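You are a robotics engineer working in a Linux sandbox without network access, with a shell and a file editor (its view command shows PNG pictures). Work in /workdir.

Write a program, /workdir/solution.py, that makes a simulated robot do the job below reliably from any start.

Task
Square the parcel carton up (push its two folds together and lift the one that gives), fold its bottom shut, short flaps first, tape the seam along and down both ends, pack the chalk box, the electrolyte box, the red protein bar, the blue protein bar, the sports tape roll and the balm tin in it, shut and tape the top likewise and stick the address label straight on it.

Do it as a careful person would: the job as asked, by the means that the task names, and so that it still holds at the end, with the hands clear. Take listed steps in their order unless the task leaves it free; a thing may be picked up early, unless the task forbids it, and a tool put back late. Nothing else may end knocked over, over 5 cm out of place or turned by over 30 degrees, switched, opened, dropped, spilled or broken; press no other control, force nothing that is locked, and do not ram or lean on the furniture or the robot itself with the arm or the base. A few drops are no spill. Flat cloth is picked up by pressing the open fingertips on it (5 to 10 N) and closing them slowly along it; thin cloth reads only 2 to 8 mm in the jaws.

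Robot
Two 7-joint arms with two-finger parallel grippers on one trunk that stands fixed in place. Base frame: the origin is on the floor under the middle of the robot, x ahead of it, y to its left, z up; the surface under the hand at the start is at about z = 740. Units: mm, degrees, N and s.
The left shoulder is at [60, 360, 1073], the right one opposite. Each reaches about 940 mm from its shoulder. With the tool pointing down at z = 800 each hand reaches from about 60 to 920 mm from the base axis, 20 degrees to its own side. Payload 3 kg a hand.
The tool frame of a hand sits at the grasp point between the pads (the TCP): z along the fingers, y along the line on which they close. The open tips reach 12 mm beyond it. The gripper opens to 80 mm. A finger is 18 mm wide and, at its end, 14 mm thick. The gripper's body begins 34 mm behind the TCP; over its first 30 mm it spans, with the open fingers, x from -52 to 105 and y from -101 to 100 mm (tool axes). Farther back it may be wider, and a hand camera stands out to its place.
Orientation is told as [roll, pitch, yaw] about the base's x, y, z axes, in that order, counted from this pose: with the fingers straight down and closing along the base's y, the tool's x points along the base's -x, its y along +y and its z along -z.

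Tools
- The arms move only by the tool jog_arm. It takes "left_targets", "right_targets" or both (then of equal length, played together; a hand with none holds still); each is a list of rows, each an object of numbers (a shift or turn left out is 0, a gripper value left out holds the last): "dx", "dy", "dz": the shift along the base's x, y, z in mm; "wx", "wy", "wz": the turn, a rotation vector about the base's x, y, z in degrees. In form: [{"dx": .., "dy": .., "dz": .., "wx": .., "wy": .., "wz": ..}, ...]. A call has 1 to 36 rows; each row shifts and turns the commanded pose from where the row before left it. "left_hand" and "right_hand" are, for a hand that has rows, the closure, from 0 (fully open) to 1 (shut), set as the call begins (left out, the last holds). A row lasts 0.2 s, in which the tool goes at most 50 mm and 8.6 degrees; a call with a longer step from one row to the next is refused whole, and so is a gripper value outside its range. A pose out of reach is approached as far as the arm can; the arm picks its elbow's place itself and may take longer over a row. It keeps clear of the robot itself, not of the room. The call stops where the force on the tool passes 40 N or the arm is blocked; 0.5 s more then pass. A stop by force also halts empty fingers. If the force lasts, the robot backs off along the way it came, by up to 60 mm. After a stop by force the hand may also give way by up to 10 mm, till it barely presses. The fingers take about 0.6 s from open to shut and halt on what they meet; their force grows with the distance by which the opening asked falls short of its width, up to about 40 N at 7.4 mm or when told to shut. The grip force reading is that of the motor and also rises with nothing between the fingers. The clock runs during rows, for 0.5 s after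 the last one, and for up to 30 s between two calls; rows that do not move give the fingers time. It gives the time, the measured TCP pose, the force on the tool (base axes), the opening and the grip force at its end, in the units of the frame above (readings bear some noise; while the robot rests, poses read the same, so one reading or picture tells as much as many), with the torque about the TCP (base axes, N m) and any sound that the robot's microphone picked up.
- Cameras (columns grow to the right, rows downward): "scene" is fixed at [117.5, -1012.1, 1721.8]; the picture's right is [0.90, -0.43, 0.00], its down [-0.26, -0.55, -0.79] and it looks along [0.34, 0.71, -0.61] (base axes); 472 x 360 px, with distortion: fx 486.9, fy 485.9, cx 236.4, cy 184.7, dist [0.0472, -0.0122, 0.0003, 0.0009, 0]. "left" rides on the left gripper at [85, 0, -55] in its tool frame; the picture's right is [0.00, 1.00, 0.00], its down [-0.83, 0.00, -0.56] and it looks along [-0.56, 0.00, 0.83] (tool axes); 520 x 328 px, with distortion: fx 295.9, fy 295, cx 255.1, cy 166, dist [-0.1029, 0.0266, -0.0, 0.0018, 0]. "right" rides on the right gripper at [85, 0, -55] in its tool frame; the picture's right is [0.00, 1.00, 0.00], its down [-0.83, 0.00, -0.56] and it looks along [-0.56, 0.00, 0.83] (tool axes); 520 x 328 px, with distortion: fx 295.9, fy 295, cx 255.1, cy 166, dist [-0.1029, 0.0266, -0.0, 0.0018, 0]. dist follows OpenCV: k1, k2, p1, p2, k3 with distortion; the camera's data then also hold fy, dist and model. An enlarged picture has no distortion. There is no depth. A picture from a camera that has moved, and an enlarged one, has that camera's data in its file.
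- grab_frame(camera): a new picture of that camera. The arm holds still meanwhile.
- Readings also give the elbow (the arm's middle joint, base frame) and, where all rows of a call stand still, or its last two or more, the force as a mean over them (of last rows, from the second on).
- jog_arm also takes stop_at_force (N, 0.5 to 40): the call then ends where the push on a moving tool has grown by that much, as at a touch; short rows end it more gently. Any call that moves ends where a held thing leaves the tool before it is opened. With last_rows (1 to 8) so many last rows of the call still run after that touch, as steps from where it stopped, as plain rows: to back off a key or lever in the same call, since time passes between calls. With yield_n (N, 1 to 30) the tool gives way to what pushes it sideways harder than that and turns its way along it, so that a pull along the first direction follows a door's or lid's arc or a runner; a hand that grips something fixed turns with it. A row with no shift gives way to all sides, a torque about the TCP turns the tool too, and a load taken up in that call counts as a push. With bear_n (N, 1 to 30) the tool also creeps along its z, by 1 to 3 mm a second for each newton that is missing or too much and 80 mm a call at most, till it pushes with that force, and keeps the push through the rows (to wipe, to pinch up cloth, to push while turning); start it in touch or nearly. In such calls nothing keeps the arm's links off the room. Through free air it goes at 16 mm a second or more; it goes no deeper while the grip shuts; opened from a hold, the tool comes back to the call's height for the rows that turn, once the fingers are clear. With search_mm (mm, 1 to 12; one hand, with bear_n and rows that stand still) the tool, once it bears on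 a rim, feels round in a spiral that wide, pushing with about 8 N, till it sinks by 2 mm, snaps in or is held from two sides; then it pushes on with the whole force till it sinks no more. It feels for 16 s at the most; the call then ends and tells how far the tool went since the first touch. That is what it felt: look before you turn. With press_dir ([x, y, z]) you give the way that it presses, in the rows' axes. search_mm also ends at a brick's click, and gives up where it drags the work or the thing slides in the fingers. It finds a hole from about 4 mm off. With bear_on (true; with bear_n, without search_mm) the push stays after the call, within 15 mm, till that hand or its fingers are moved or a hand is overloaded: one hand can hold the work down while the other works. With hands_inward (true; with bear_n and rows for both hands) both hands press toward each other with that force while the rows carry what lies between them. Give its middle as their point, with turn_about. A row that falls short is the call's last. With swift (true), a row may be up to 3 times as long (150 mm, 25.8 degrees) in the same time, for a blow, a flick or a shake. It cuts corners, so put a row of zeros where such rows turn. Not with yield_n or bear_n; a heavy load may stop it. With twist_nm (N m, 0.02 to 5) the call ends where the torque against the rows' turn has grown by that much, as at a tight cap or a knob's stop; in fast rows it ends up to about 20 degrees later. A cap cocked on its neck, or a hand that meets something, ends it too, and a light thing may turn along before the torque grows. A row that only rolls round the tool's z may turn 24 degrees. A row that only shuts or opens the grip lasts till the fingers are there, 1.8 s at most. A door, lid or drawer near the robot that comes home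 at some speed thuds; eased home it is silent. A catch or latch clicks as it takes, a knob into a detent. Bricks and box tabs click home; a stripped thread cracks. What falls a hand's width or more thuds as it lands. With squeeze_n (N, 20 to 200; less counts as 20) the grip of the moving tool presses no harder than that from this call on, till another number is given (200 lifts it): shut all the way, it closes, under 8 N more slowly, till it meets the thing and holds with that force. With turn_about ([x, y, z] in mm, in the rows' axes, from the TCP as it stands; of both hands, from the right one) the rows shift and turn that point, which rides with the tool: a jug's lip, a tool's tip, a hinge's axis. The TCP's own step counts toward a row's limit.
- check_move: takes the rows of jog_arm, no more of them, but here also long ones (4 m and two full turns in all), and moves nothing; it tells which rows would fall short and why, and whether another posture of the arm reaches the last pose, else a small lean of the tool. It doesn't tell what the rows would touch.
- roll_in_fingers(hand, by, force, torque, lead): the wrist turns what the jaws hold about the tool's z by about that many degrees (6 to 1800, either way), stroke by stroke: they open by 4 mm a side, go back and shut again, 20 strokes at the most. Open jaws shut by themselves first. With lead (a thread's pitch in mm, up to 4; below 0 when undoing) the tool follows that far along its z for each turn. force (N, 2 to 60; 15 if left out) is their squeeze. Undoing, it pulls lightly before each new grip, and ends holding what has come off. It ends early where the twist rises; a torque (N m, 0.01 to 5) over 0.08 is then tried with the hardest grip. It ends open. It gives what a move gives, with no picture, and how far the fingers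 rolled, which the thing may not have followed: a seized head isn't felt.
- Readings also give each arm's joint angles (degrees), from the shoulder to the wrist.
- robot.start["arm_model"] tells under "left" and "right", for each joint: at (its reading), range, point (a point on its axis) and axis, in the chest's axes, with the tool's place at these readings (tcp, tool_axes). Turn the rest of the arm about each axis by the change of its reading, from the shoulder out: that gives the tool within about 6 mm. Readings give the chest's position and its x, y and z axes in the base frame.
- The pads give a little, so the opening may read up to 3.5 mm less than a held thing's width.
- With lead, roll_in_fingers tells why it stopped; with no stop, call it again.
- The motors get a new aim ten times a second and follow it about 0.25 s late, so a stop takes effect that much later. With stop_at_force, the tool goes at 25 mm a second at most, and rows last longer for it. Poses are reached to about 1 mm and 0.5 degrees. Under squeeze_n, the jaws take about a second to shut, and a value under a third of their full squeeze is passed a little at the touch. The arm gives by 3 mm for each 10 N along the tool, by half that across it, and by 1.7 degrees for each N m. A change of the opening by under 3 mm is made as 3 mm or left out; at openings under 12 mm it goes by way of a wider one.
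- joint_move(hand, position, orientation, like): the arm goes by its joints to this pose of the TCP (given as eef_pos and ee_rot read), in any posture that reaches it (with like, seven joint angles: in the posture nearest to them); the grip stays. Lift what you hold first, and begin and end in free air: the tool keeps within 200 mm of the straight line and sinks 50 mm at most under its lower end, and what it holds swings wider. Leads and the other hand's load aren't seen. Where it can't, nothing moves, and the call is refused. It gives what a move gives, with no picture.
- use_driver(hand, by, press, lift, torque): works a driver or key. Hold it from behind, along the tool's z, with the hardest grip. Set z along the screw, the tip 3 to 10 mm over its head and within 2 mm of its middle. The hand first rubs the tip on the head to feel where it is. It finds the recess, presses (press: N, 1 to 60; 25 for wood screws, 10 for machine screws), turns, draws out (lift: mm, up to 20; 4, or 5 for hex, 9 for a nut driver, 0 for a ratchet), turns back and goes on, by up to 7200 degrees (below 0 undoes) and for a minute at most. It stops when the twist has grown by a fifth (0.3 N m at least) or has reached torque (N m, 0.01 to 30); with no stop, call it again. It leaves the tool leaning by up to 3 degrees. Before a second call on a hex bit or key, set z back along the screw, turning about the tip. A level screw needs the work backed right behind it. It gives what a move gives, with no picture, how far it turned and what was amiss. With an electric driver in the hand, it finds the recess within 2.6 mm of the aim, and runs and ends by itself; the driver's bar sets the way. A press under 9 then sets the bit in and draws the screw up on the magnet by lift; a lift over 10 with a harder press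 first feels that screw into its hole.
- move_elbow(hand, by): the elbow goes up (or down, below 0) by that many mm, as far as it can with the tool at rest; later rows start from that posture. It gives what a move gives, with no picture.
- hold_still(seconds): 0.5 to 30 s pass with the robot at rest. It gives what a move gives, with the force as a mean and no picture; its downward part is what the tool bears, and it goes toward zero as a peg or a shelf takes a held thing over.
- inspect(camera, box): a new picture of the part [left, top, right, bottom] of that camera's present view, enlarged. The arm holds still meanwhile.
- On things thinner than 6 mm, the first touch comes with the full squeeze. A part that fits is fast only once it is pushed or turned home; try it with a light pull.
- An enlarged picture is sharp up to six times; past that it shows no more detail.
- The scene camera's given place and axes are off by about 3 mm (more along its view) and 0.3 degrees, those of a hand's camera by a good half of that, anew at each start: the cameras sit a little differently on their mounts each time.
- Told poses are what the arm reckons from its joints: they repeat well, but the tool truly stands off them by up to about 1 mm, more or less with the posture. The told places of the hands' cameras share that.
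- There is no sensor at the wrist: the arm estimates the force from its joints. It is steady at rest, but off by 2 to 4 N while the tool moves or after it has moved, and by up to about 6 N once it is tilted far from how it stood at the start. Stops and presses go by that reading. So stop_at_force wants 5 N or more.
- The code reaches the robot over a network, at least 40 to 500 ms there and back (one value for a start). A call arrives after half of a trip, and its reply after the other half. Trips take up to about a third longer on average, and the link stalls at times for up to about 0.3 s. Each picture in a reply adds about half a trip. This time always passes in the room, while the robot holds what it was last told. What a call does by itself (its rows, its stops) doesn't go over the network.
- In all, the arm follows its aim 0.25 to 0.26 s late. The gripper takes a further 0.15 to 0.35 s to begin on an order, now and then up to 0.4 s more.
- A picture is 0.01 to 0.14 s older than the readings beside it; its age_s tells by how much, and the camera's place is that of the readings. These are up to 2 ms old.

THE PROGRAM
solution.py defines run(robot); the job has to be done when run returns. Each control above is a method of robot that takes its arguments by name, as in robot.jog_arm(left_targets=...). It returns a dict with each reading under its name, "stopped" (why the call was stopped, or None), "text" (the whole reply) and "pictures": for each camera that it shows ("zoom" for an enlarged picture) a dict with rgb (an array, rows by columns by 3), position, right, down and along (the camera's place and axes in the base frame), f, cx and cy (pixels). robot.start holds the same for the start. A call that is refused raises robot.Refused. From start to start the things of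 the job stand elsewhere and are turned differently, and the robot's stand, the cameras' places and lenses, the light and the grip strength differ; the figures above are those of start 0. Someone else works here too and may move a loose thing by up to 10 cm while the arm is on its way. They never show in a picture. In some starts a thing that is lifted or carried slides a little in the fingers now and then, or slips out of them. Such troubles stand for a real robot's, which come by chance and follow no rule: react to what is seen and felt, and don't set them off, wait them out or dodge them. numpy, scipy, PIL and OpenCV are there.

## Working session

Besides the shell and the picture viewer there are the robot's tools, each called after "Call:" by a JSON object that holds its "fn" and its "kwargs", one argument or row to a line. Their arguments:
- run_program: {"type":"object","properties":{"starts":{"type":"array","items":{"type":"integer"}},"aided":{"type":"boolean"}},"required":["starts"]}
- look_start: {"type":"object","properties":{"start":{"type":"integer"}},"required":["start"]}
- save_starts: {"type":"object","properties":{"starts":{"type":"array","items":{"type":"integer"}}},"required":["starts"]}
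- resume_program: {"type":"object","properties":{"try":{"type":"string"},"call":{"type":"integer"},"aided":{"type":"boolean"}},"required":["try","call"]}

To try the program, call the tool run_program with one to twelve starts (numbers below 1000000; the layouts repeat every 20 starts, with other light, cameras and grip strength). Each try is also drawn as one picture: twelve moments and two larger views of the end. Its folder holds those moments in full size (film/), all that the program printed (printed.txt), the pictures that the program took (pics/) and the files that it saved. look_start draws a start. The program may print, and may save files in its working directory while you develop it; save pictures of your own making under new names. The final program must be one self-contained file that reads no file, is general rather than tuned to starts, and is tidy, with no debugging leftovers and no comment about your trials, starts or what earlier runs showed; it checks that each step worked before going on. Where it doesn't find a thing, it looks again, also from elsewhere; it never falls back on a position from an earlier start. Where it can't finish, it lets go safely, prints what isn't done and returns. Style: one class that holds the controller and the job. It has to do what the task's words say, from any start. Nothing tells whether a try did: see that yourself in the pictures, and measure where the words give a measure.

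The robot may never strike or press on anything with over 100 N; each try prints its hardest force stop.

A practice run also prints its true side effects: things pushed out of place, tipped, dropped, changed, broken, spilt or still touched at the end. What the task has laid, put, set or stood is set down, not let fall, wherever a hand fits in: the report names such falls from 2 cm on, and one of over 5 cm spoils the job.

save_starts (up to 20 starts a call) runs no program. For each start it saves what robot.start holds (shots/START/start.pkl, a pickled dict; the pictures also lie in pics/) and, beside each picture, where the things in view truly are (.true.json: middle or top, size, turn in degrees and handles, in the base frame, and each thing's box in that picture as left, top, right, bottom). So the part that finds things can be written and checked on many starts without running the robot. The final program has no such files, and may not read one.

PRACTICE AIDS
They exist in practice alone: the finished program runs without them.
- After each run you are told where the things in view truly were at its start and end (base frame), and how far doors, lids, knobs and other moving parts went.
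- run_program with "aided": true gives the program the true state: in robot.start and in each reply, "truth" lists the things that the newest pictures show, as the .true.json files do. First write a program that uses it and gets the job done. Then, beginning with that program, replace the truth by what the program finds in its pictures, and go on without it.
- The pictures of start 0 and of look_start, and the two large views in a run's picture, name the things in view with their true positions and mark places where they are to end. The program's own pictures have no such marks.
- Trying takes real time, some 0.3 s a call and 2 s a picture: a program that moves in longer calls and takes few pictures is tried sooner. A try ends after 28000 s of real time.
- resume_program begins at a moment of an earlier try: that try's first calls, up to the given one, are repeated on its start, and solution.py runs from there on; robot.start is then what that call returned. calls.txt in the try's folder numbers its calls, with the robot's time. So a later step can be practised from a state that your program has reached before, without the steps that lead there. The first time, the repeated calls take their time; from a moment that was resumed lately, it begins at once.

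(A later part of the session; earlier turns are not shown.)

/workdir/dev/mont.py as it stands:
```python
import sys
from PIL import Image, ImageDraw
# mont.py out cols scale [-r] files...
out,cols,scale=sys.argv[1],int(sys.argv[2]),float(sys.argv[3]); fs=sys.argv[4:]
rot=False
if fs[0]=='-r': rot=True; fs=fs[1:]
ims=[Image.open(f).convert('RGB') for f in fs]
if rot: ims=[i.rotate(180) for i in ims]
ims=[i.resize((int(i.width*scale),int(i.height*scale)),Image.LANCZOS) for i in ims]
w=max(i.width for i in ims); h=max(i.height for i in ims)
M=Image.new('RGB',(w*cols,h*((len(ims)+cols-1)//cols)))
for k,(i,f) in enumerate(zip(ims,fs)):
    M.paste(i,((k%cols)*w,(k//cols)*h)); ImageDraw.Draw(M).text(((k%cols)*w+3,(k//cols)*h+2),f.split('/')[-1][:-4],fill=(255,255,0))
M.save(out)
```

```bash
cd /workdir && ls runs/090_start131 | tr '\n' ' ' | cut -c1-3000 | tail -c 900; echo; grep -A22 "pack the blue" runs/090_start131/log.txt | cut -c1-200; grep -A16 "pack the blue" runs/090_start128/log.txt | cut -c1-200; head -14 runs/090_start131/log.txt | cut -c1-150
```

```text
_squeezed.json t017_squeezed.png t018_open.json t018_open.png t019_back.json t019_back.png t023_left.json t023_left.png t024_turned.json t024_turned.png t025_stands.json t025_stands.png t028_pinched.json t028_pinched.png t029_square.json t029_square.png t034_short.json t034_short.png t035_shortoff.json t035_shortoff.png t038_hold.json t038_hold.png t039_f1.json t039_f1.png t040_f2.json t040_f2.png t041_shut.json t041_shut.png t047_inhand.json t047_inhand.png t060_tape.json t060_tape.png t064_clamped.json t064_clamped.png t065_tipped.json t065_tipped.png t066_lies.json t066_lies.png t069_left.json t069_left.png t070_turned.json t070_turned.png t071_stands.json t071_stands.png t078_in.json t078_in.png t085_in.json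 t085_in.png t092_in.json t092_in.png t098_trouble.json t098_trouble.png t102_trouble.json t102_trouble.png t106_trouble.json t106_trouble.png t110_trouble.json t110_trouble.png 

== pack the blue protein bar step 11 #344 t631
95   see blue protein bar q0.96 [729, 23, -64] err -1.9 5.4 -0.1 
96   see blue protein bar q0.87 [730, 20, -64] err -0.7 2.3 0.1 
97 room -7 #355 t650  L [-1,0,1] o58.0 m46 R [2,0,0] o49.0 m37
TROUBLE pack:1530 pick:1567 _move2:1786 Trouble('stopped in row 5 (left hand): the arm was blocked (forearm on something outside); the commanded pose is now the measured one')
98 trouble #357 t653 [577, -6, 792] -64.0 90 ftf=-3 L [0,0,-2] o58.0 m42 R [2,1,0] o49.0 m37
     left [737, 20, 779] [15, 56, 14, 81, -6, 34, -37]
     right [381, -342, 1232] [10, -47, -10, 137, 6, 84, -67]
99   see blue protein bar q0.96 [729, 23, -64] err -1.9 5.0 0.1 
100   see blue protein bar q0.87 [731, 21, -64] err -0.5 2.5 -0.2 
101 room -8 #373 t682  L [0,-1,2] o58.2 m47 R [1,0,-1] o49.0 m37
TROUBLE pack:1530 pick:1567 _move2:1786 Trouble('stopped in row 5 (left hand): the arm was blocked (forearm on something outside); the commanded pose is now the measured one')
102 trouble #375 t685 [578, -8, 792] -64.0 90  L [-1,-2,-1] o58.2 m42 R [1,0,0] o49.0 m37
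     left [738, 19, 772] [27, 56, -1, 80, 15, 34, -49]
     right [381, -341, 1232] [10, -47, -10, 137, 6, 84, -67]
103   see blue protein bar q0.97 [729, 23, -64] err -2.1 5.5 -0.3 
104   see blue protein bar q0.86 [730, 20, -64] err -0.8 2.5 -0.2 
105 room -7 #391 t713  L [0,0,2] o57.7 m47 R [1,1,0] o49.0 m37
TROUBLE pack:1530 pick:1567 _move2:1786 Trouble('stopped in row 5 (left hand): the arm was blocked (forearm on something outside); the commanded pose is now the measured one')
106 trouble #393 t716 [579, -9, 792] -64.0 90  L [1,0,0] o57.7 m43 R [0,0,0] o49.0 m37
     left [736, 19, 776] [22, 56, 6, 80, 6, 33, -44]
     right [380, -342, 1232] [10, -47, -10, 137, 6, 84, -67]
107   see blue protein bar q0.96 [729, 23, -64] err -2.0 5.4 -0.2 
== pack the blue protein bar step 11 #372 t690
103   see blue protein bar q0.95 [824, 167, 96] err 2.1 -4.2 -2.9 
104 rake [-39.  10.   0.] merit 34 #378 t705  L [-1,-1,-1] o13.6 m29 R [1,-2,0] o49.0 m48
TROUBLE pack:1530 pick:1563 rake:1596 _move2:1786 Trouble('stopped in row 3 (left hand): the arm was blocked (forearm on something outside); the commanded pose is now the measured one')
105 trouble #381 t708 [668, 20, 792] -64.0 90  L [1,1,-1] o13.6 m30 R [1,-2,0] o49.0 m48
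     left [872, 156, 809] [12, 63, 3, 70, -4, 16, -179]
     right [471, -321, 1232] [10, -30, -8, 126, 9, 78, -68]
106   see blue protein bar q0.93 [824, 168, 96] err 2.0 -3.2 -3.4 
107 rake [-39.  10.   0.] merit 34 #393 t731  L [0,0,0] o13.6 m26 R [0,-1,-1] o49.0 m48
TROUBLE pack:1530 pick:1563 rake:1596 _move2:1786 Trouble('stopped in row 4 (left hand): the arm was blocked (forearm on something outside); the commanded pose is now the measured one')
108 trouble #396 t734 [666, 20, 792] -64.0 90  L [0,0,-1] o13.6 m27 R [0,-2,0] o49.0 m48
     left [873, 157, 807] [14, 63, 0, 70, 2, 15, -182]
     right [470, -321, 1232] [10, -30, -8, 126, 9, 78, -68]
109   see blue protein bar q0.93 [824, 168, 95] err 2.3 -3.1 -3.9 
110 rake [-39.  10.   0.] merit 34 #408 t757  L [1,1,0] o13.6 m26 R [-1,-2,-1] o49.0 m48
TROUBLE pack:1530 pick:1563 rake:1596 _move2:1786 Trouble('stopped in row 4 (left hand): the arm was blocked (forearm on something outside); the commanded pose is now the measured one')
111 trouble #411 t760 [665, 21, 792] -63.0 90  L [0,2,0] o13.6 m25 R [0,-2,-1] o49.0 m48
== find the things step 0 #0 t0
2   see FLAT q1.00 [511, -137, -76] err -0.2 0.2 0.6 
3   see tape gun q0.97 [514, -440, 0] err 0.5 -0.3 0.2 
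4   see leaflet q1.00 [906, -74, 4]  
5   see label q0.97 [569, -622, 21] err -1.2 -0.3 -0.8 
6   see balm tin q0.91 [555, 301, 0] err 0.3 0.3 -16.0 
7   see sports tape roll q0.84 [415, 350, 0] err -1.8 1.1 32.0 
8   see blue protein bar q0.87 [729, 22, -64] err -1.8 4.5 0.3 
9   see red protein bar q0.95 [469, 218, 100] err -0.7 -1.4 0.7 
10   see electrolyte box q0.95 [674, 251, 45] err -0.2 0.5 0.5 
11   see chalk box q0.95 [647, 122, 19] err -0.6 0.7 -0.3 
12 site [490. -40.] room 109 reach 10 #10 t9  L [0,0,1] o79.9 m37 R [0,0,-1] o79.9 m58
== make room step 1 #10 t9
== open the carton step 2 #10 t9
```

```bash
cd /workdir && python3 dev/mont.py /tmp/m.png 2 1.6 runs/090_start131/t098_trouble.png runs/090_start128/t105_trouble.png runs/090_start127/t*_trouble.png runs/090_start129/t*_trouble.png 2>&1 | tail -1; ls runs/090_start127/t*_trouble.png;  python3 dev/mont.py /tmp/m.png 2 1.6 runs/090_start131/t098_trouble.png runs/090_start128/t105_trouble.png $(ls runs/090_start127/t*_trouble.png | head -1) runs/090_start129/t*_trouble.png; cat dev/fake.py | head -120; cat dev/all.sh
```

```text
runs/090_start127/t023_trouble.png
runs/090_start127/t171_trouble.png
runs/090_start127/t175_trouble.png
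runs/090_start127/t178_trouble.png
runs/090_start127/t181_trouble.png
"""kinematic dry run: fake.py layouts... ; prints per step the least joint room and the least hand clearance"""
import sys,glob,pickle,inspect,time,collections; sys.path.insert(0,'/workdir/dev')
for f in sorted(glob.glob('/workdir/src/[a-y]_*.py')): exec(compile(open(f).read(),f,'exec'))
import lays
found=pickle.load(open('/workdir/dev/found.pkl','rb'))
BARE=pickle.load(open('/workdir/dev/bare.pkl','rb'))
class Fake:
    class Refused(Exception): pass
    def __init__(s,i):
        s.start=pickle.load(open(f'/workdir/shots/{i}/start.pkl','rb')); s.t=0; s.calls=0; s.ones=0
        ch=np.array(s.start['chest position'],float); s.arms={h:read_arm(s.start['arm_model'][h],ch) for h in HANDS}
        s.q={h:np.radians(s.start[h+'_joint angles']) for h in HANDS}; s.o=dict(left=80,right=80); s.low={}
        s.P={h:tuple(v[0] for v in forward(s.arms[h],s.q[h][None])[:2]) for h in HANDS}; s.start.update(s.rep())
    def rep(s):
        r=dict(clock=s.t,stopped=None,text=' rip'); s.calls+=1
        for h in HANDS:
            r[h+'_eef_pos']=s.P[h][0]; r[h+'_ee_rot']=Rotation.from_matrix(s.P[h][1]@DOWN).as_euler('xyz',degrees=True); r[h+'_opening']=s.o[h]; r[h+'_joint angles']=np.degrees(s.q[h]); r[h+'_wrist_force']=Z*2.5*s.ones
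        return r
    def where(s):
        fr=[f.function for f in inspect.stack(0)]
        return [f for f in fr if f in vars(Packer) and f not in('move','nudge','set_jaws','swing','turn_joints','run','sightings','attempt','lift','approach','grasp')]+['-']
    def note(s,key,v):
        s.low[key]=min(s.low.get(key,1e9),v)
    def check(s,h,w):
        b=s.b; o=HANDS[h=='left']; tcp,R=s.P[h]; pts=tcp+b.outline(h)@R.T
        if w in('open_tube',): pts=pts[:-18]
        for n,p in b.poses.items():
            if n!='carton': s.note((w,h[0],n),distance(pts,b.things[n].bodies,p).min())
        sk=skeleton(s.arms[h],s.q[h][None])[0]
        if 'leaflet' in b.poses: s.note((w,h[0],'leaflet/arm'),distance(sk[:22],b.things['leaflet'].bodies,b.poses['leaflet']).min()-55)
        if h in b.loads and b.loads[h].name=='tape gun': s.note((w,h[0],'load/arm'),cKDTree(skeleton(s.arms[o],s.q[o][None])[0]).query(pts[-len(b.loads[h].points):])[0].min()-55)
        s.note((w,h[0],'table/arm'),sk[10:22,2].min()-TABLE-55)
    def jog_arm(s,**k):
        W=s.where(); w=W[0]
        for h in HANDS:
            if h+'_hand' in k:
                o=80*(1-k[h+'_hand'])
                if o==0: o={'stand_up':3.3,'true_up':3.3,'fold_long':3.3,'take_gun':22,'take_label':.2}.get(w,0)
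                if o==0 and w=='pick': o=ITEMS[s.b.item].width-1
                s.o[h]=o
        n=len(k.get('left_targets') or k['right_targets']); assert 1<=n<=36; s.ones=s.ones+1 if n<=2 else 0
        for j in range(n):
            for h in HANDS:
                if h+'_targets' not in k: continue
                r=k[h+'_targets'][j]; d=vec(r['dx'],r['dy'],r['dz']); t=vec(r['wx'],r['wy'],r['wz']); assert np.linalg.norm(d)<=50 and np.linalg.norm(t)<=8.6,(w,d,t)
                if not (d.any() or abs(t).max()>1e-6): continue
                s.P[h]=s.P[h][0]+d,Rotation.from_rotvec(t,degrees=True).as_matrix()@s.P[h][1]
                o=HANDS[h=='left']; q,room=solve(s.arms[h],s.P[h],s.q[h][None],4,skeleton(s.arms[o],s.q[o][None])[0]); s.q[h]=q[0]
                s.note((w,h[0],'JOINT'),solve(s.arms[h],s.P[h],q,0,np.full((1,3),1e4))[1][0]); s.note((w,h[0],'ARMS'),room[0] if room[0]<solve(s.arms[h],s.P[h],q,0,np.full((1,3),1e4))[1][0] else 99); s.check(h,w)
        s.t+=n*.2+.8; return s.rep()
    def joint_move(s,hand,position,orientation,like):
        w=s.where()[0]; q0=s.q[hand]
        for q in np.linspace(q0,np.radians(like),12):
            s.q[hand]=q; s.P[hand]=tuple(v[0] for v in forward(s.arms[hand],q[None])[:2]); s.check(hand,w+'~')
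        s.t+=1+np.degrees(abs(q-q0).max())/40; return s.rep()
    def hold_still(s,seconds): s.t+=seconds; return s.rep()
class Dry(Packer):
    def trace(s,tag,cam=None):
        if tag.startswith(("site","swing","aside","spot","rake")): s.notes.append(tag+('' if tag[1]!='w' else ':'+s.robot.where()[1]))
    def planned(s,h,room,path): pass
    def look(s,h): return None
    def sight(s,name,views,rigid=1): return True
    def pick(s,name): s.item=name; Packer.pick(s,name)
    def inside(s,*a): pass
    def roller_in_hand(s): return (GUN_ROLLER - GUN_GRIP) @ GUN_TOOL
    def trouble(s): raise
    def lies_inside(s,name):
        Packer.lies_inside(s,name); return True
    def watch(s):
        if s.things['carton'] is STANDING_TUBE and s.poses['carton'][3]>80: s.poses['carton'][3]=88
        return Packer.watch(s)
    def survey(s):
        F=found[s.i]; T=lays.truth(s.i)
        s.poses={'carton':vec(*F['flat']),'tape gun':vec(*F['gun']),'label':vec(*F['label']),'leaflet':vec(*F['leaflet']),**{n:vec(*T[n]['centre'][:2],T[n]['yaw']) for n in ITEMS}}
        for spots in SURVEY: s.move(**{h: viewpoint(vec(*spot, TABLE), X, np.interp(spot[0], [450, 900], [5, 25]), 560) for h, spot in zip(HANDS, spots)})
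        s.corners=np.percentile(BARE[s.i][:,:2],[1,99],axis=0); s.choose_site()
        if s.force_site is not None: s.site=vec(*s.force_site,TABLE)
Packer.trace=Packer.planned=None
fit=lambda v,t,g,r=0:(1,np.array(g,float)); share=lambda *a:.1; taped=lambda *a:[1]; patches=lambda *a:[]; carried=lambda *a:None
def dry(i,site=None,steps=None):
    r=Fake(i); b=Dry(r); r.b=b; b.i=i; b.notes=[]; b.force_site=site
    for k,(what,step) in enumerate(b.steps()):
        if steps is None or k<steps: step()
    return r,b
if __name__=='__main__':
    for i in map(int,sys.argv[1:]):
        t0=time.time(); r,b=dry(i)
        bad=[f'{w}.{h}.{n.split()[0] if "/" not in n else n}={v:.0f}' for (w,h,n),v in r.low.items() if v<(9 if n=='JOINT' else 2 if n=='ARMS' else 0) and not (w=='open_tube' and n=='tape gun' and v>-4) and not (w in('pick',) and n in ITEMS) and not (w=='take_gun' and n=='tape gun') and not (w=='take_label' and n=='label') and not (w=='fold_long' and n=='ARMS' and v>-6)]
        print(i,*b.notes,'t%.0f calls %d cpu%.0f'%(r.t,r.calls,time.time()-t0),'\n    ',*bad,flush=True)
#!/bin/bash
cd /workdir; export OMP_NUM_THREADS=1; python3 dev/fake.py 0 1 2 3 4 5 6 7 8 9 > /tmp/f1.txt 2>&1 & python3 dev/fake.py 10 11 12 13 14 15 16 17 18 19 > /tmp/f2.txt 2>&1; wait; cat /tmp/f1.txt /tmp/f2.txt | sed 's/ t[0-9]* calls.*//' | paste - - | tr -s ' \t' ' '
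```

View /tmp/m.png

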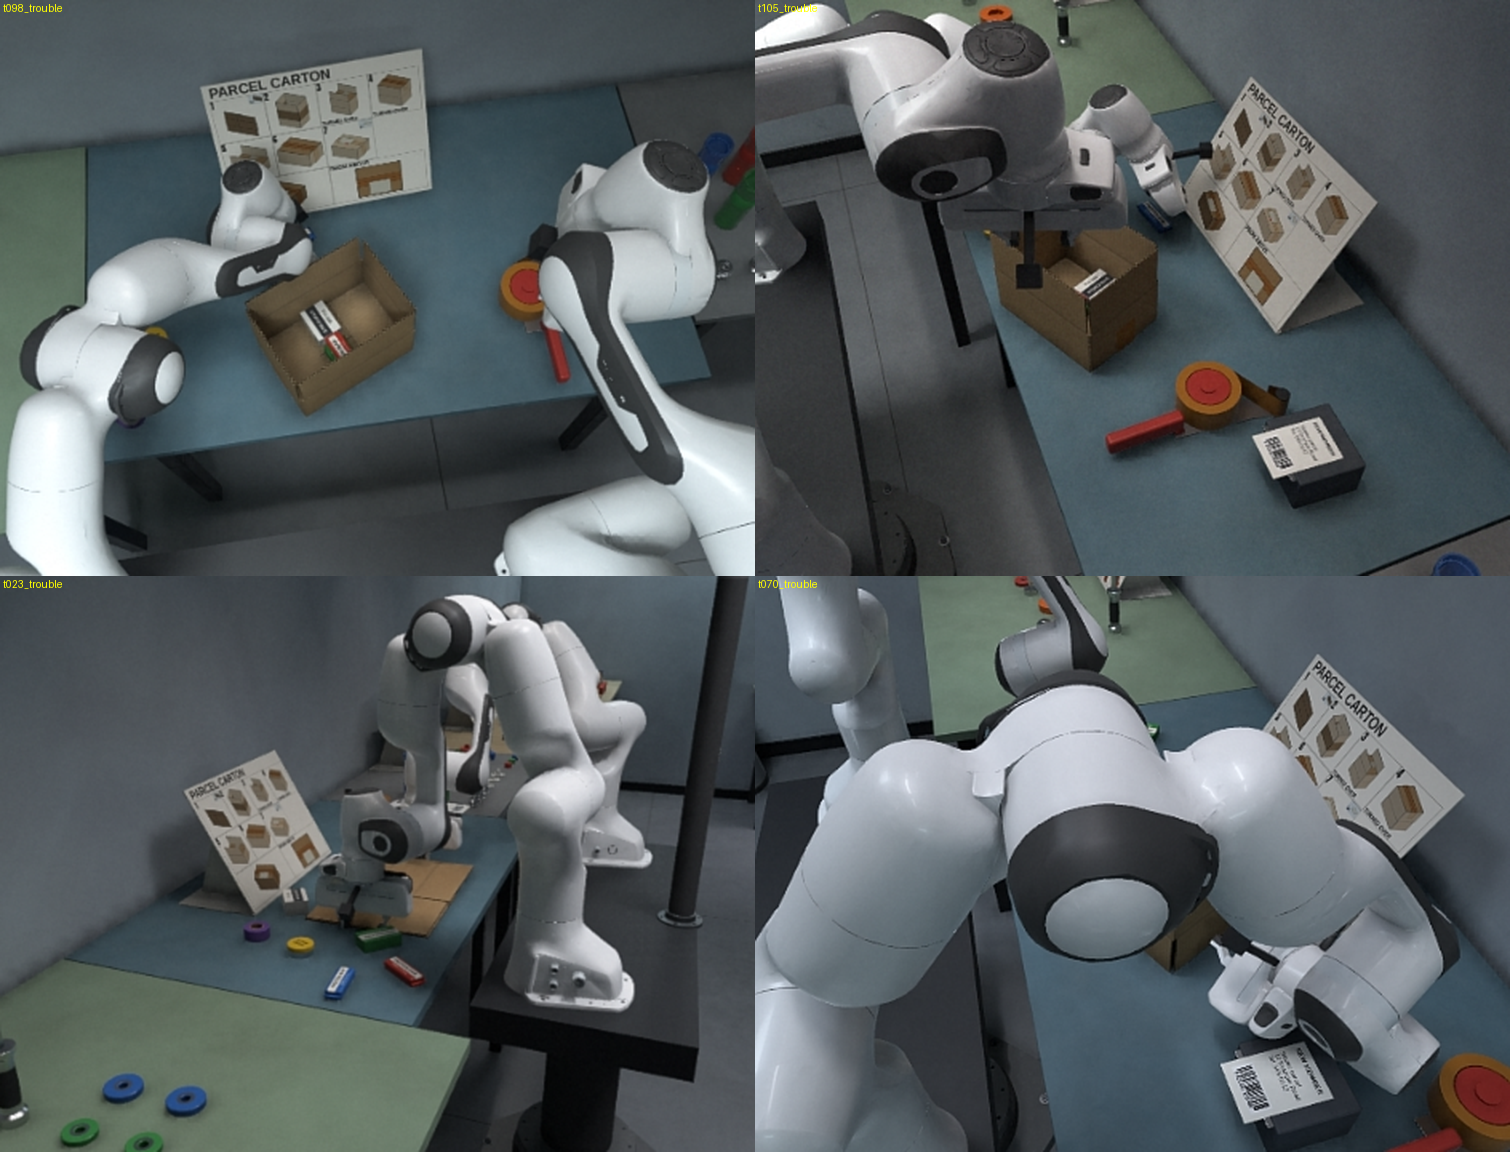

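```bash
cd /workdir && grep -B8 -A6 "^TROUBLE" runs/090_start129/log.txt | cut -c1-170; grep -E "see label|site|aside" runs/090_start129/log.txt | cut -c1-100; echo; sed -n 13,34p runs/090_start127/log.txt | cut -c1-170; grep -A28 "take the label" runs/090_start127/log.txt | cut -c1-170; cat dev/col.py | head -40
```

```text
63 away #214 t430  L [-1,2,21] o66.2 m58 R [-3,-1,-5] o22.1 m32
64 spot 15 30 #215 t431  L [0,-1,-2] o66.2 m61 R [-4,-1,-4] o22.1 m32
65   see SHUT189 q0.97 [481, -36, 117] err -0.5 1.8 0.1 
66 tape 73 68 73 73 81 80 80 80 81 81 81 81 81 82 84 85 85 84 85 | 52 50 49 50 55 56 58 61 62 65 64 67 68 69 70 71 72 73 75 #235 t463 [404, -76, 876] -63.0 90  L [0,-2,-1
== keep the room free step 6 #235 t463
== turn the carton over step 7 #235 t463
69   see SHUT189 q0.99 [485, -39, 117] err 3.4 -1.1 0.2 
   STOPPED #245 jog_arm stopped in row 6 (right hand): the force on the tool passed its limit at 40 N (the readings are from after the stop); the commanded pose is now th
TROUBLE turn_over:1488 tip_over:1512 _move2:1786 Trouble('stopped in row 6 (right hand): the force on the tool passed its limit at 40 N (the readings are from after the s
70 trouble #246 t479 [404, -76, 876] -63.0 90  L [-1,-4,0] o0.0 m16 R [2,-1,2] o49.0 m58
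     left [359, 103, 889] [12, 2, 8, 158, 92, 61, 69]
     right [530, -220, 880] [-6, 36, 0, 115, 63, 97, -17]
71   see SHUT189 q0.99 [485, -39, 117] err 3.2 -1.0 0.2 
72 clamped #268 t516 [406, -80, 877] -63.0 90  L [-8,9,0] o0.0 m22 R [5,-14,0] o49.0 m53
73 tipped #271 t524 [516, -20, 924] -66.0 177  L [-8,7,0] o0.0 m35 R [3,-12,2] o49.0 m41
5   see label q0.97 [513, -414, 0] err 0.3 1.1 -0.2 
12 site [480. -35.] room 17 reach 3 #10 t11  L [0,0,-2] o80.0 m36 R [-2,0,1] o80.0 m58
18 aside tape gun [ 720. -500.    3.] #30 t51  L [0,-1,-2] o80.0 m36 R [-3,0,-1] o51.8 m39
160   see label q0.99 [513, -413, 0] err -0.1 1.6 -0.0 

== make room step 1 #10 t11
14   see tape gun q0.98 [476, -246, -1] err 2.0 0.5 0.4 
15   see tape gun q0.98 [476, -246, -1] err 1.5 0.3 -0.0 
16 lifted #22 t36  L [3,0,-1] o79.9 m36 R [2,1,-6] o22.0 g39 m16
17 spot 23 30 #22 t36  L [3,0,-1] o79.9 m36 R [2,1,-6] o22.0 m16
18 aside tape gun [ 680. -500.   -1.] #30 t52 [445, 150, 742] -89.0 0  L [2,0,0] o79.9 m36 R [2,0,0] o51.9 m45
== open the carton step 2 #30 t52
20   see FLAT q0.99 [446, 67, -89] err -1.0 2.3 -0.4 
21   see FLAT q0.99 [445, 67, -89] err -1.3 1.9 -0.3 
22   see FLAT q0.98 [445, 67, -89] err -1.2 2.1 -0.2 
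   STOPPED #53 jog_arm stopped in row 7 (right hand): the force on the tool passed its limit at 40 N (the readings are from after the stop); the commanded pose is now the
TROUBLE open_up:1073 open_tube:1137 _move2:1786 Trouble('stopped in row 7 (right hand): the force on the tool passed its limit at 40 N (the readings are from after the st
23 trouble #54 t83 [445, 151, 742] -89.0 0 kw=178 L [1,2,-1] o64.1 m19 R [2,-4,2] o6.6 m36
     left [441, 280, 755] [11, 21, 0, 154, -9, 5, -69]
     right [450, -147, 757] [-33, 43, 51, 138, -72, 35, -12]
24   see LYING q1.00 [444, 71, -89, 2]  
25   see FLAT q0.99 [445, 66, -89] err -0.8 1.4 -0.3 
26   see FLAT q0.98 [445, 67, -89] err -0.7 1.8 -0.1 
27 squeezed #86 t126 [444, 151, 742] -89.0 0 kw=178 L [-2,38,3] o64.1 m19 R [2,-37,8] o5.2 m30
28 open #88 t133 [446, 21, 751] -89.0 3  L [-1,1,-1] o64.0 m22 R [1,0,2] o5.2 m28
29 back #91 t161 [443, 101, 742] -89.0 0 kw=134 lw=46 rw=46 L [2,-1,0] o64.0 m21 R [1,2,1] o5.2 m26
30   see LYING q0.99 [444, 30, -89, 28]  
== take the label step 16 #643 t1213
168   see label q0.99 [458, -405, -4] err -0.1 1.2 0.3 
169 label 1 20 #652 t1228 [583, 42, 792] -63.0 90  L [0,0,0] o65.2 m20 R [2,0,-2] o0.0 m14
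170 peeled 0.64 #655 t1233 [583, 42, 792] -63.0 90  L [0,0,0] o65.2 m20 R [4,1,0] o0.0 m14
TROUBLE Trouble('it stays on the feeder')
171 trouble #656 t1233 [583, 42, 792] -63.0 90  L [0,0,0] o65.2 m20 R [4,1,0] o0.0 m14
     left [389, 250, 1124] [10, -45, 2, 154, 16, 63, -59]
     right [407, -407, 935] [54, -41, -64, 160, 124, -12, -54]
172   see label q0.99 [484, -406, -1] err 0.4 0.8 0.5 
173   see label q0.99 [484, -406, -2] err -0.1 0.9 -0.1 
174 label 1 20 #676 t1266 [583, 42, 792] -63.0 90  L [-1,1,-2] o65.2 m36 R [-8,3,2] o10.9 m18
   STOPPED #677 jog_arm stopped in row 4 (right hand): the held thing left the tool; the commanded pose is now the measured one
TROUBLE take_label:1648 _move2:1786 Trouble('stopped in row 4 (right hand): the held thing left the tool; the commanded pose is now the measured one')
175 trouble #678 t1268 [583, 42, 792] -63.0 90  L [0,1,-1] o65.2 m36 R [1,-1,-2] o0.0 m18
     left [375, 266, 1233] [15, -46, -4, 138, 9, 81, -58]
     right [433, -408, 847] [83, -18, -96, 156, 124, 12, -55]
176   see label q0.99 [487, -407, -1] err 0.3 1.4 0.1 
177 label 1 20 #694 t1294 [583, 42, 792] -63.0 90  L [-1,-1,-1] o65.2 m36 R [-9,1,0] o10.9 m19
   STOPPED #695 jog_arm stopped in row 4 (right hand): the held thing left the tool; the commanded pose is now the measured one
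TROUBLE take_label:1648 _move2:1786 Trouble('stopped in row 4 (right hand): the held thing left the tool; the commanded pose is now the measured one')
178 trouble #696 t1295 [583, 42, 792] -63.0 90  L [-1,-1,-1] o65.2 m36 R [0,0,0] o0.0 m19
     left [375, 266, 1232] [15, -46, -4, 138, 9, 81, -58]
     right [437, -410, 847] [84, -20, -97, 155, 123, 11, -55]
179   see label q0.99 [493, -409, 1] err 0.1 0.7 0.3 
180 label 1 20 #712 t1321 [583, 42, 792] -63.0 90  L [0,-1,-1] o65.2 m36 R [-8,-1,-2] o11.6 m22
   STOPPED #713 jog_arm stopped in row 4 (right hand): the held thing left the tool; the commanded pose is now the measured one
TROUBLE take_label:1648 _move2:1786 Trouble('stopped in row 4 (right hand): the held thing left the tool; the commanded pose is now the measured one')
181 trouble #714 t1323 [583, 42, 792] -63.0 90  L [-1,0,-2] o65.2 m36 R [1,1,0] o0.0 m21
     left [376, 266, 1232] [15, -46, -4, 138, 9, 81, -58]
import numpy as np
from kin import *
from base import *
def seg(a,b,n): return a[:,None]+(b-a)[:,None]*np.linspace(0,1,n)[None,:,None]
HAND=np.array([[0,y,z,32] for y in (-72,-36,0,36,72) for z in (-62,-78)]+[[92,0,-65,22],[60,0,-85,10],[-36,0,-62,20],[0,0,-5,14],[55,0,-125,32]],float)
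def spheres(arm,q):
    """(n,k,3) centres and (k,) radii"""
    x,R,P,A=bfk(arm,q); fd=P[:,4]-P[:,3]; f=A[:,4]*np.sign((A[:,4]*fd).sum(1))[:,None]; z=R[:,:,2]
    parts=[(seg(P[:,0]-V(0,0,300),P[:,0],4),68),(seg(P[:,0]-A[:,1]*60,P[:,0]+A[:,1]*60,2),62),(seg(P[:,0],P[:,0]+(P[:,2]-P[:,0])*.8,4),60),
      (seg(P[:,3]-A[:,3]*50,P[:,3]+A[:,3]*50,3),60),(seg(P[:,4]-f*340,P[:,4]-f*210,3),60),(seg(P[:,4]-f*170+A[:,5]*65,P[:,4]-f*50+A[:,5]*80,3),36),
      (seg(P[:,4]-A[:,5]*5,P[:,4]+A[:,5]*70,2),54),(seg(x-z*245,x-z*130,3),48)]
    C=np.concatenate([p for p,r in parts]+[x[:,None]+np.einsum('nij,kj->nki',R,HAND[:,:3])],1)
    return C,np.concatenate([np.full(p.shape[1],r) for p,r in parts]+[HAND[:,3]])
GUN=np.array([[u,-17.5,0,20] for u in (-140,-110,-80,-50)]+[[35+28*np.cos(t),8.5+28*np.sin(t),0,36] for t in np.arange(6)*1.047]+[[135,-40,0,28],[95,-30,0,30]],float)
def gun_spheres(roller,s,alpha):
    a=np.radians(alpha); u=-Z*np.cos(a)+s*np.sin(a); v=-s*np.cos(a)-Z*np.sin(a)
    return roller+(GUN[:,:3]-V(141.5,-50.5,0))@np.array([u,v,np.cross(u,v)]),GUN[:,3]
def gap(Ca,ra,Cb,rb):
    return (np.linalg.norm(Ca[...,:,None,:]-Cb[...,None,:,:],axis=-1)-ra[:,None]-rb[None,:]).min((-1,-2))
def follow(h,path,q0=None,null=0.03):
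    s=ARM[h]; q=s.at[None].copy() if q0 is None else np.radians(q0).reshape(-1,7)
    x,R,_,_=s.fk(q[0]); p=x; out=[];E=[]
    for p1,R1 in path:
        rv=Rot.from_matrix(R1@R.T).as_rotvec(); k=int(max(1,np.linalg.norm(p1-p)/50,np.linalg.norm(rv)/0.2))
        for i in range(1,k+1): q,e,P=bik(s,p+(p1-p)*i/k,Rot.from_rotvec(rv*i/k).as_matrix()@R,q,it=6,null=null)
        out.append(q[0]); E.append(e[0]); p,R=p1,R1
    return np.array(out),np.array(E)
def postures(h,p,R,n=40,seed=0,null=0.03):
    s=ARM[h]; q=np.random.default_rng(seed).uniform(s.lo*0.7,s.hi*0.7,(n,7)); q[:,0]*=.6; q[:,2]*=.6
    q,e,P=bik(s,p,R,q,it=40,null=null); m=np.degrees(np.minimum(q-s.lo,s.hi-q)).min(1)
    ok=(e<1)&(P[:,3,2]>1050); return q[ok],m[ok]
def carry(h,path,q,null=0.03):
    s=ARM[h]; p,R=path[0]; out=[]; m=np.full(len(q),99.)
    for p1,R1 in path:
        rv=Rot.from_matrix(R1@R.T).as_rotvec(); k=int(max(1,np.linalg.norm(p1-p)/60,np.linalg.norm(rv)/0.25))
        for i in range(1,k+1):
            q,e,P=bik(s,p+(p1-p)*i/k,Rot.from_rotvec(rv*i/k).as_matrix()@R,q,it=6,null=null)
            m=np.minimum(m,np.degrees(np.minimum(q-s.lo,s.hi-q)).min(1)-np.maximum(0,e-1))
        out.append(q); p,R=p1,R1
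    return np.array(out),m
```

```bash
cd /workdir && grep -h " squeezed" runs/08[67]_*/log.txt runs/090_*/log.txt | sed -E 's/.*t[0-9]+ (\[[^]]*\]).* L (\[[^]]*\]).* R (\[[^]]*\]).*/\1 \2 \3/' | tr '\n' ';'; echo; grep -h "see LYING" runs/08[67]_*/log.txt runs/090_*/log.txt | awk '{print $8}' | tr -d ']' | uniq | tr '\n' ' '; echo; grep -h -A1 -E "^[0-9]+ label " runs/090_*/log.txt | cut -c1-130 | sed -E 's/\[[0-9, -]*792\].* R / R /' | head -30;  python3 dev/mont.py /tmp/m.png 3 1.0 runs/090_start127/t169_label.png runs/090_start127/t170_peeled.png runs/090_start127/t174_label.png runs/090_start129/t*_label.png runs/090_start129/t*_peeled.png runs/090_start127/t175_trouble.png
```

```text
[512, 103, 742] [-11,31,7] [11,-30,2];[547, 16, 742] [-2,28,5] [0,-28,4];[598, 53, 742] [-6,27,4] [4,-26,-1];[438, 66, 742] [-2,36,7] [0,-36,4];[438, 116, 742] [-3,35,4] [0,-36,5];[582, 75, 742] [-6,25,4] [5,-26,1];[392, 60, 742] [-6,37,6] [2,-38,8];[537, 100, 742] [0,28,4] [-3,-27,7];[546, 17, 742] [-3,31,4] [2,-32,4];[489, 72, 742] [-1,34,5] [1,-34,10];[438, 66, 742] [-3,35,8] [-1,-36,7];[447, 146, 742] [-1,37,1] [-1,-32,9];[663, 34, 743] [11,22,3] [-13,-24,4];[491, -52, 742] [-11,32,9] [10,-28,-4];[426, 61, 742] [-3,38,8] [0,-36,4];[488, 66, 742] [0,34,7] [-1,-32,3];[639, 89, 742] [0,24,3] [0,-24,2];[624, 56, 742] [2,25,2] [-3,-26,3];[444, 151, 742] [-2,38,3] [2,-37,8];[662, 34, 743] [10,21,3] [-10,-24,4];[437, 116, 742] [0,36,5] [-4,-34,8];[589, 35, 742] [1,26,3] [1,-28,0];[492, -53, 742] [-9,31,9] [7,-29,0];[491, 128, 742] [-7,31,6] [10,-30,2];[536, -2, 742] [-16,25,10] [12,-22,-2];[532, 139, 742] [-3,28,4] [5,-29,4];[532, 112, 742] [-7,30,6] [5,-29,2];
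34 29 35 34 33 34 35 31 33 34 32 34 33 35 32 34 2 28 34 33 34 33 29 34 
150 label 1 0 #570 t1149  R [-6,-2,15] o3.6 m41
151 peeled 0.00 #573 t1154  R [2,-1,1] o0.1 m38
--
169 label 1 20 #652 t1228  R [2,0,-2] o0.0 m14
170 peeled 0.64 #655 t1233  R [4,1,0] o0.0 m14
--
174 label 1 20 #676 t1266  R [-8,3,2] o10.9 m18
   STOPPED #677 jog_arm stopped in row 4 (right hand): the held thing left the tool; the commanded pose is now the measured one
--
177 label 1 20 #694 t1294  R [-9,1,0] o10.9 m19
   STOPPED #695 jog_arm stopped in row 4 (right hand): the held thing left the tool; the commanded pose is now the measured one
--
180 label 1 20 #712 t1321  R [-8,-1,-2] o11.6 m22
   STOPPED #713 jog_arm stopped in row 4 (right hand): the held thing left the tool; the commanded pose is now the measured one
--
161 label -1 0 #623 t1176  R [-4,1,12] o6.1 m20
162 peeled 0.00 #626 t1182  R [-2,1,0] o0.3 m17
--
156 label 1 0 #612 t1190  R [4,-2,17] o2.1 m44
157 peeled 0.00 #615 t1195  R [0,-1,-2] o0.3 m41
--
191 label 1 0 #765 t1316  R [-10,-3,11] o5.3 m30
192 peeled 0.00 #768 t1321  R [-2,0,2] o0.4 m22
--
155 label 1 0 #582 t1131  R [4,-3,13] o3.6 m34
156 peeled 0.00 #585 t1136  R [0,2,-2] o0.3 m29
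--
150 label 1 0 #572 t1046  R [-5,-2,10] o5.2 m45
151 peeled 0.00 #575 t1051  R [-2,-1,0] o0.3 m40
```

View /tmp/m.png

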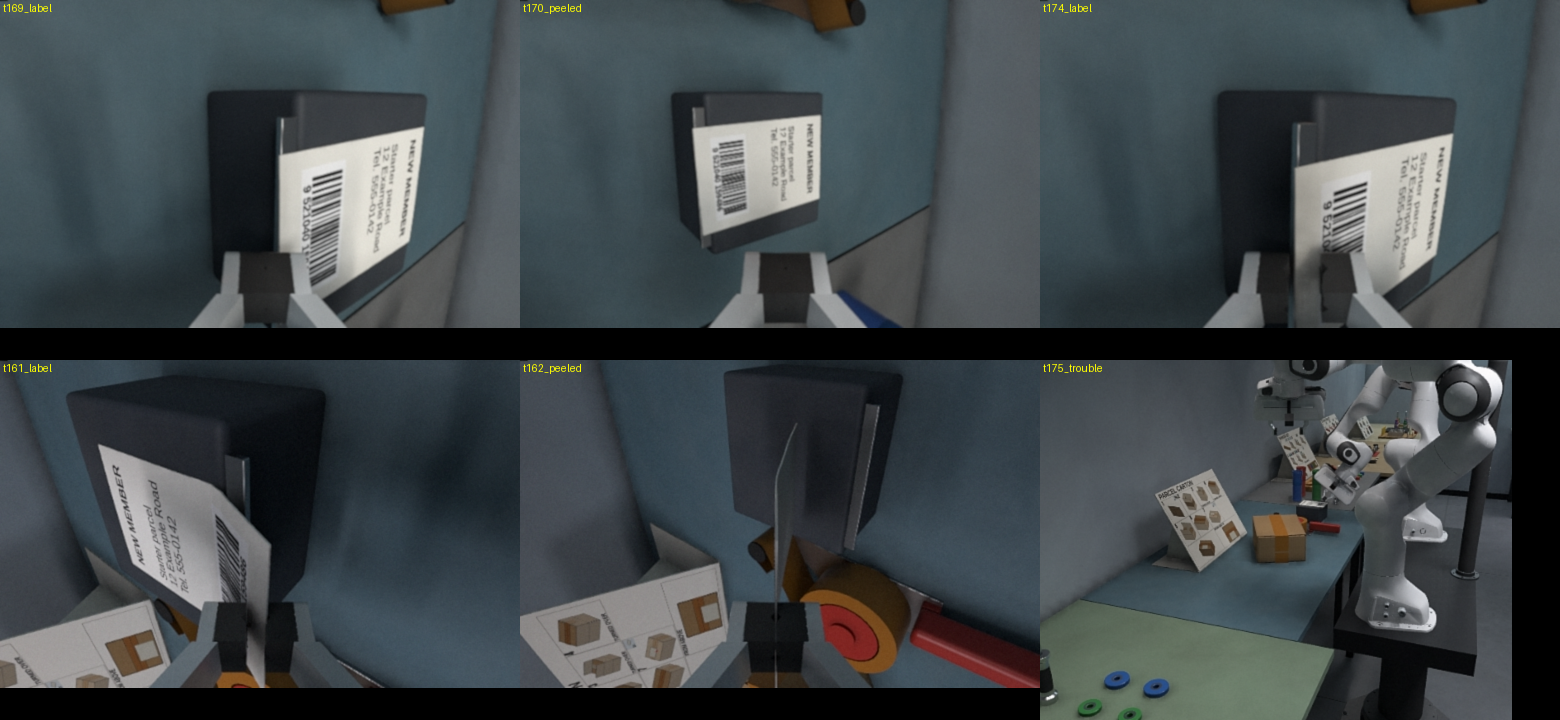

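```bash
cd /workdir && grep -E "tape gun|spot|site" runs/090_start134/log.txt | cut -c1-120; ls runs/090_start134/ | grep -E "s0(14|15|5[0-9])_tape|s1(5|6)[0-9]_tape"; python3 dev/mont.py /tmp/m.png 4 0.75 $(ls runs/090_start134/s0[45]*_tape.png | head -1) runs/090_start134/s159_tape.png runs/090_start134/s160_tape.png runs/090_start134/t161_trouble.png; ls runs/090_start134/film
```

```text
3   see tape gun q0.96 [610, -197, -5] err -2.8 2.3 -0.3 
12 site [520. -20.] room 22 reach 2 #10 t9  L [1,1,0] o80.2 m37 R [1,-3,0] o80.2 m58
14   see tape gun q0.99 [614, -199, -5] err 1.0 -0.1 -0.2 
15   see tape gun q0.99 [614, -199, -5] err 0.6 -0.5 -0.0 
17 spot 35 30 #22 t34  L [1,1,-1] o80.2 m37 R [-2,-2,-3] o22.0 m31
18 aside tape gun [ 560. -580.   -5.] #32 t53  L [2,0,0] o80.2 m37 R [-3,0,0] o52.1 m30
49   see tape gun q0.99 [562, -581, -5] err 0.4 0.0 -0.1 
50   see tape gun q0.99 [562, -581, -5] err 0.2 -0.5 0.1 
64 spot 35 30 #218 t416  L [1,0,-1] o66.1 m57 R [-4,-2,-4] o22.0 m38
160   see tape gun q0.47 [619, -568, 27] err 8.7 -37.1 -27.8 FAIL
161   see tape gun q0.97 [612, -532, -35] err 2.1 -1.5 0.2 
162   see tape gun q0.99 [612, -532, -34] err 1.5 -0.6 0.6 
163   see tape gun q0.98 [612, -532, -34] err 1.7 -0.8 1.2 
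167   see tape gun q0.97 [607, -563, 325] err 0.4 -1.7 0.2 
170   see tape gun q0.99 [608, -562, 326] err 0.7 -0.5 0.5 
171   see tape gun q0.98 [608, -562, 326] err 1.3 -0.9 1.3 
== put the tape gun back step 18 #800 t1382
s014_tape.png
s015_tape.png
s050_tape.png
s160_tape.png
s161_tape.png
s162_tape.png
s163_tape.png
s167_tape.png
00_0s.png
01_64s.png
02_143s.png
03_312s.png
04_466s.png
05_543s.png
06_745s.png
07_974s.png
08_1091s.png
09_1163s.png
10_1281s.png
11_1383s.pngTraceback (most recent call last):
  File "/workdir/dev/mont.py", line 7, in <module>
    ims=[Image.open(f).convert('RGB') for f in fs]
         ~~~~~~~~~~^^^
    fp = builtins.open(filename, "rb")
FileNotFoundError: [Errno 2] No such file or directory: 'runs/090_start134/s159_tape.png'
```

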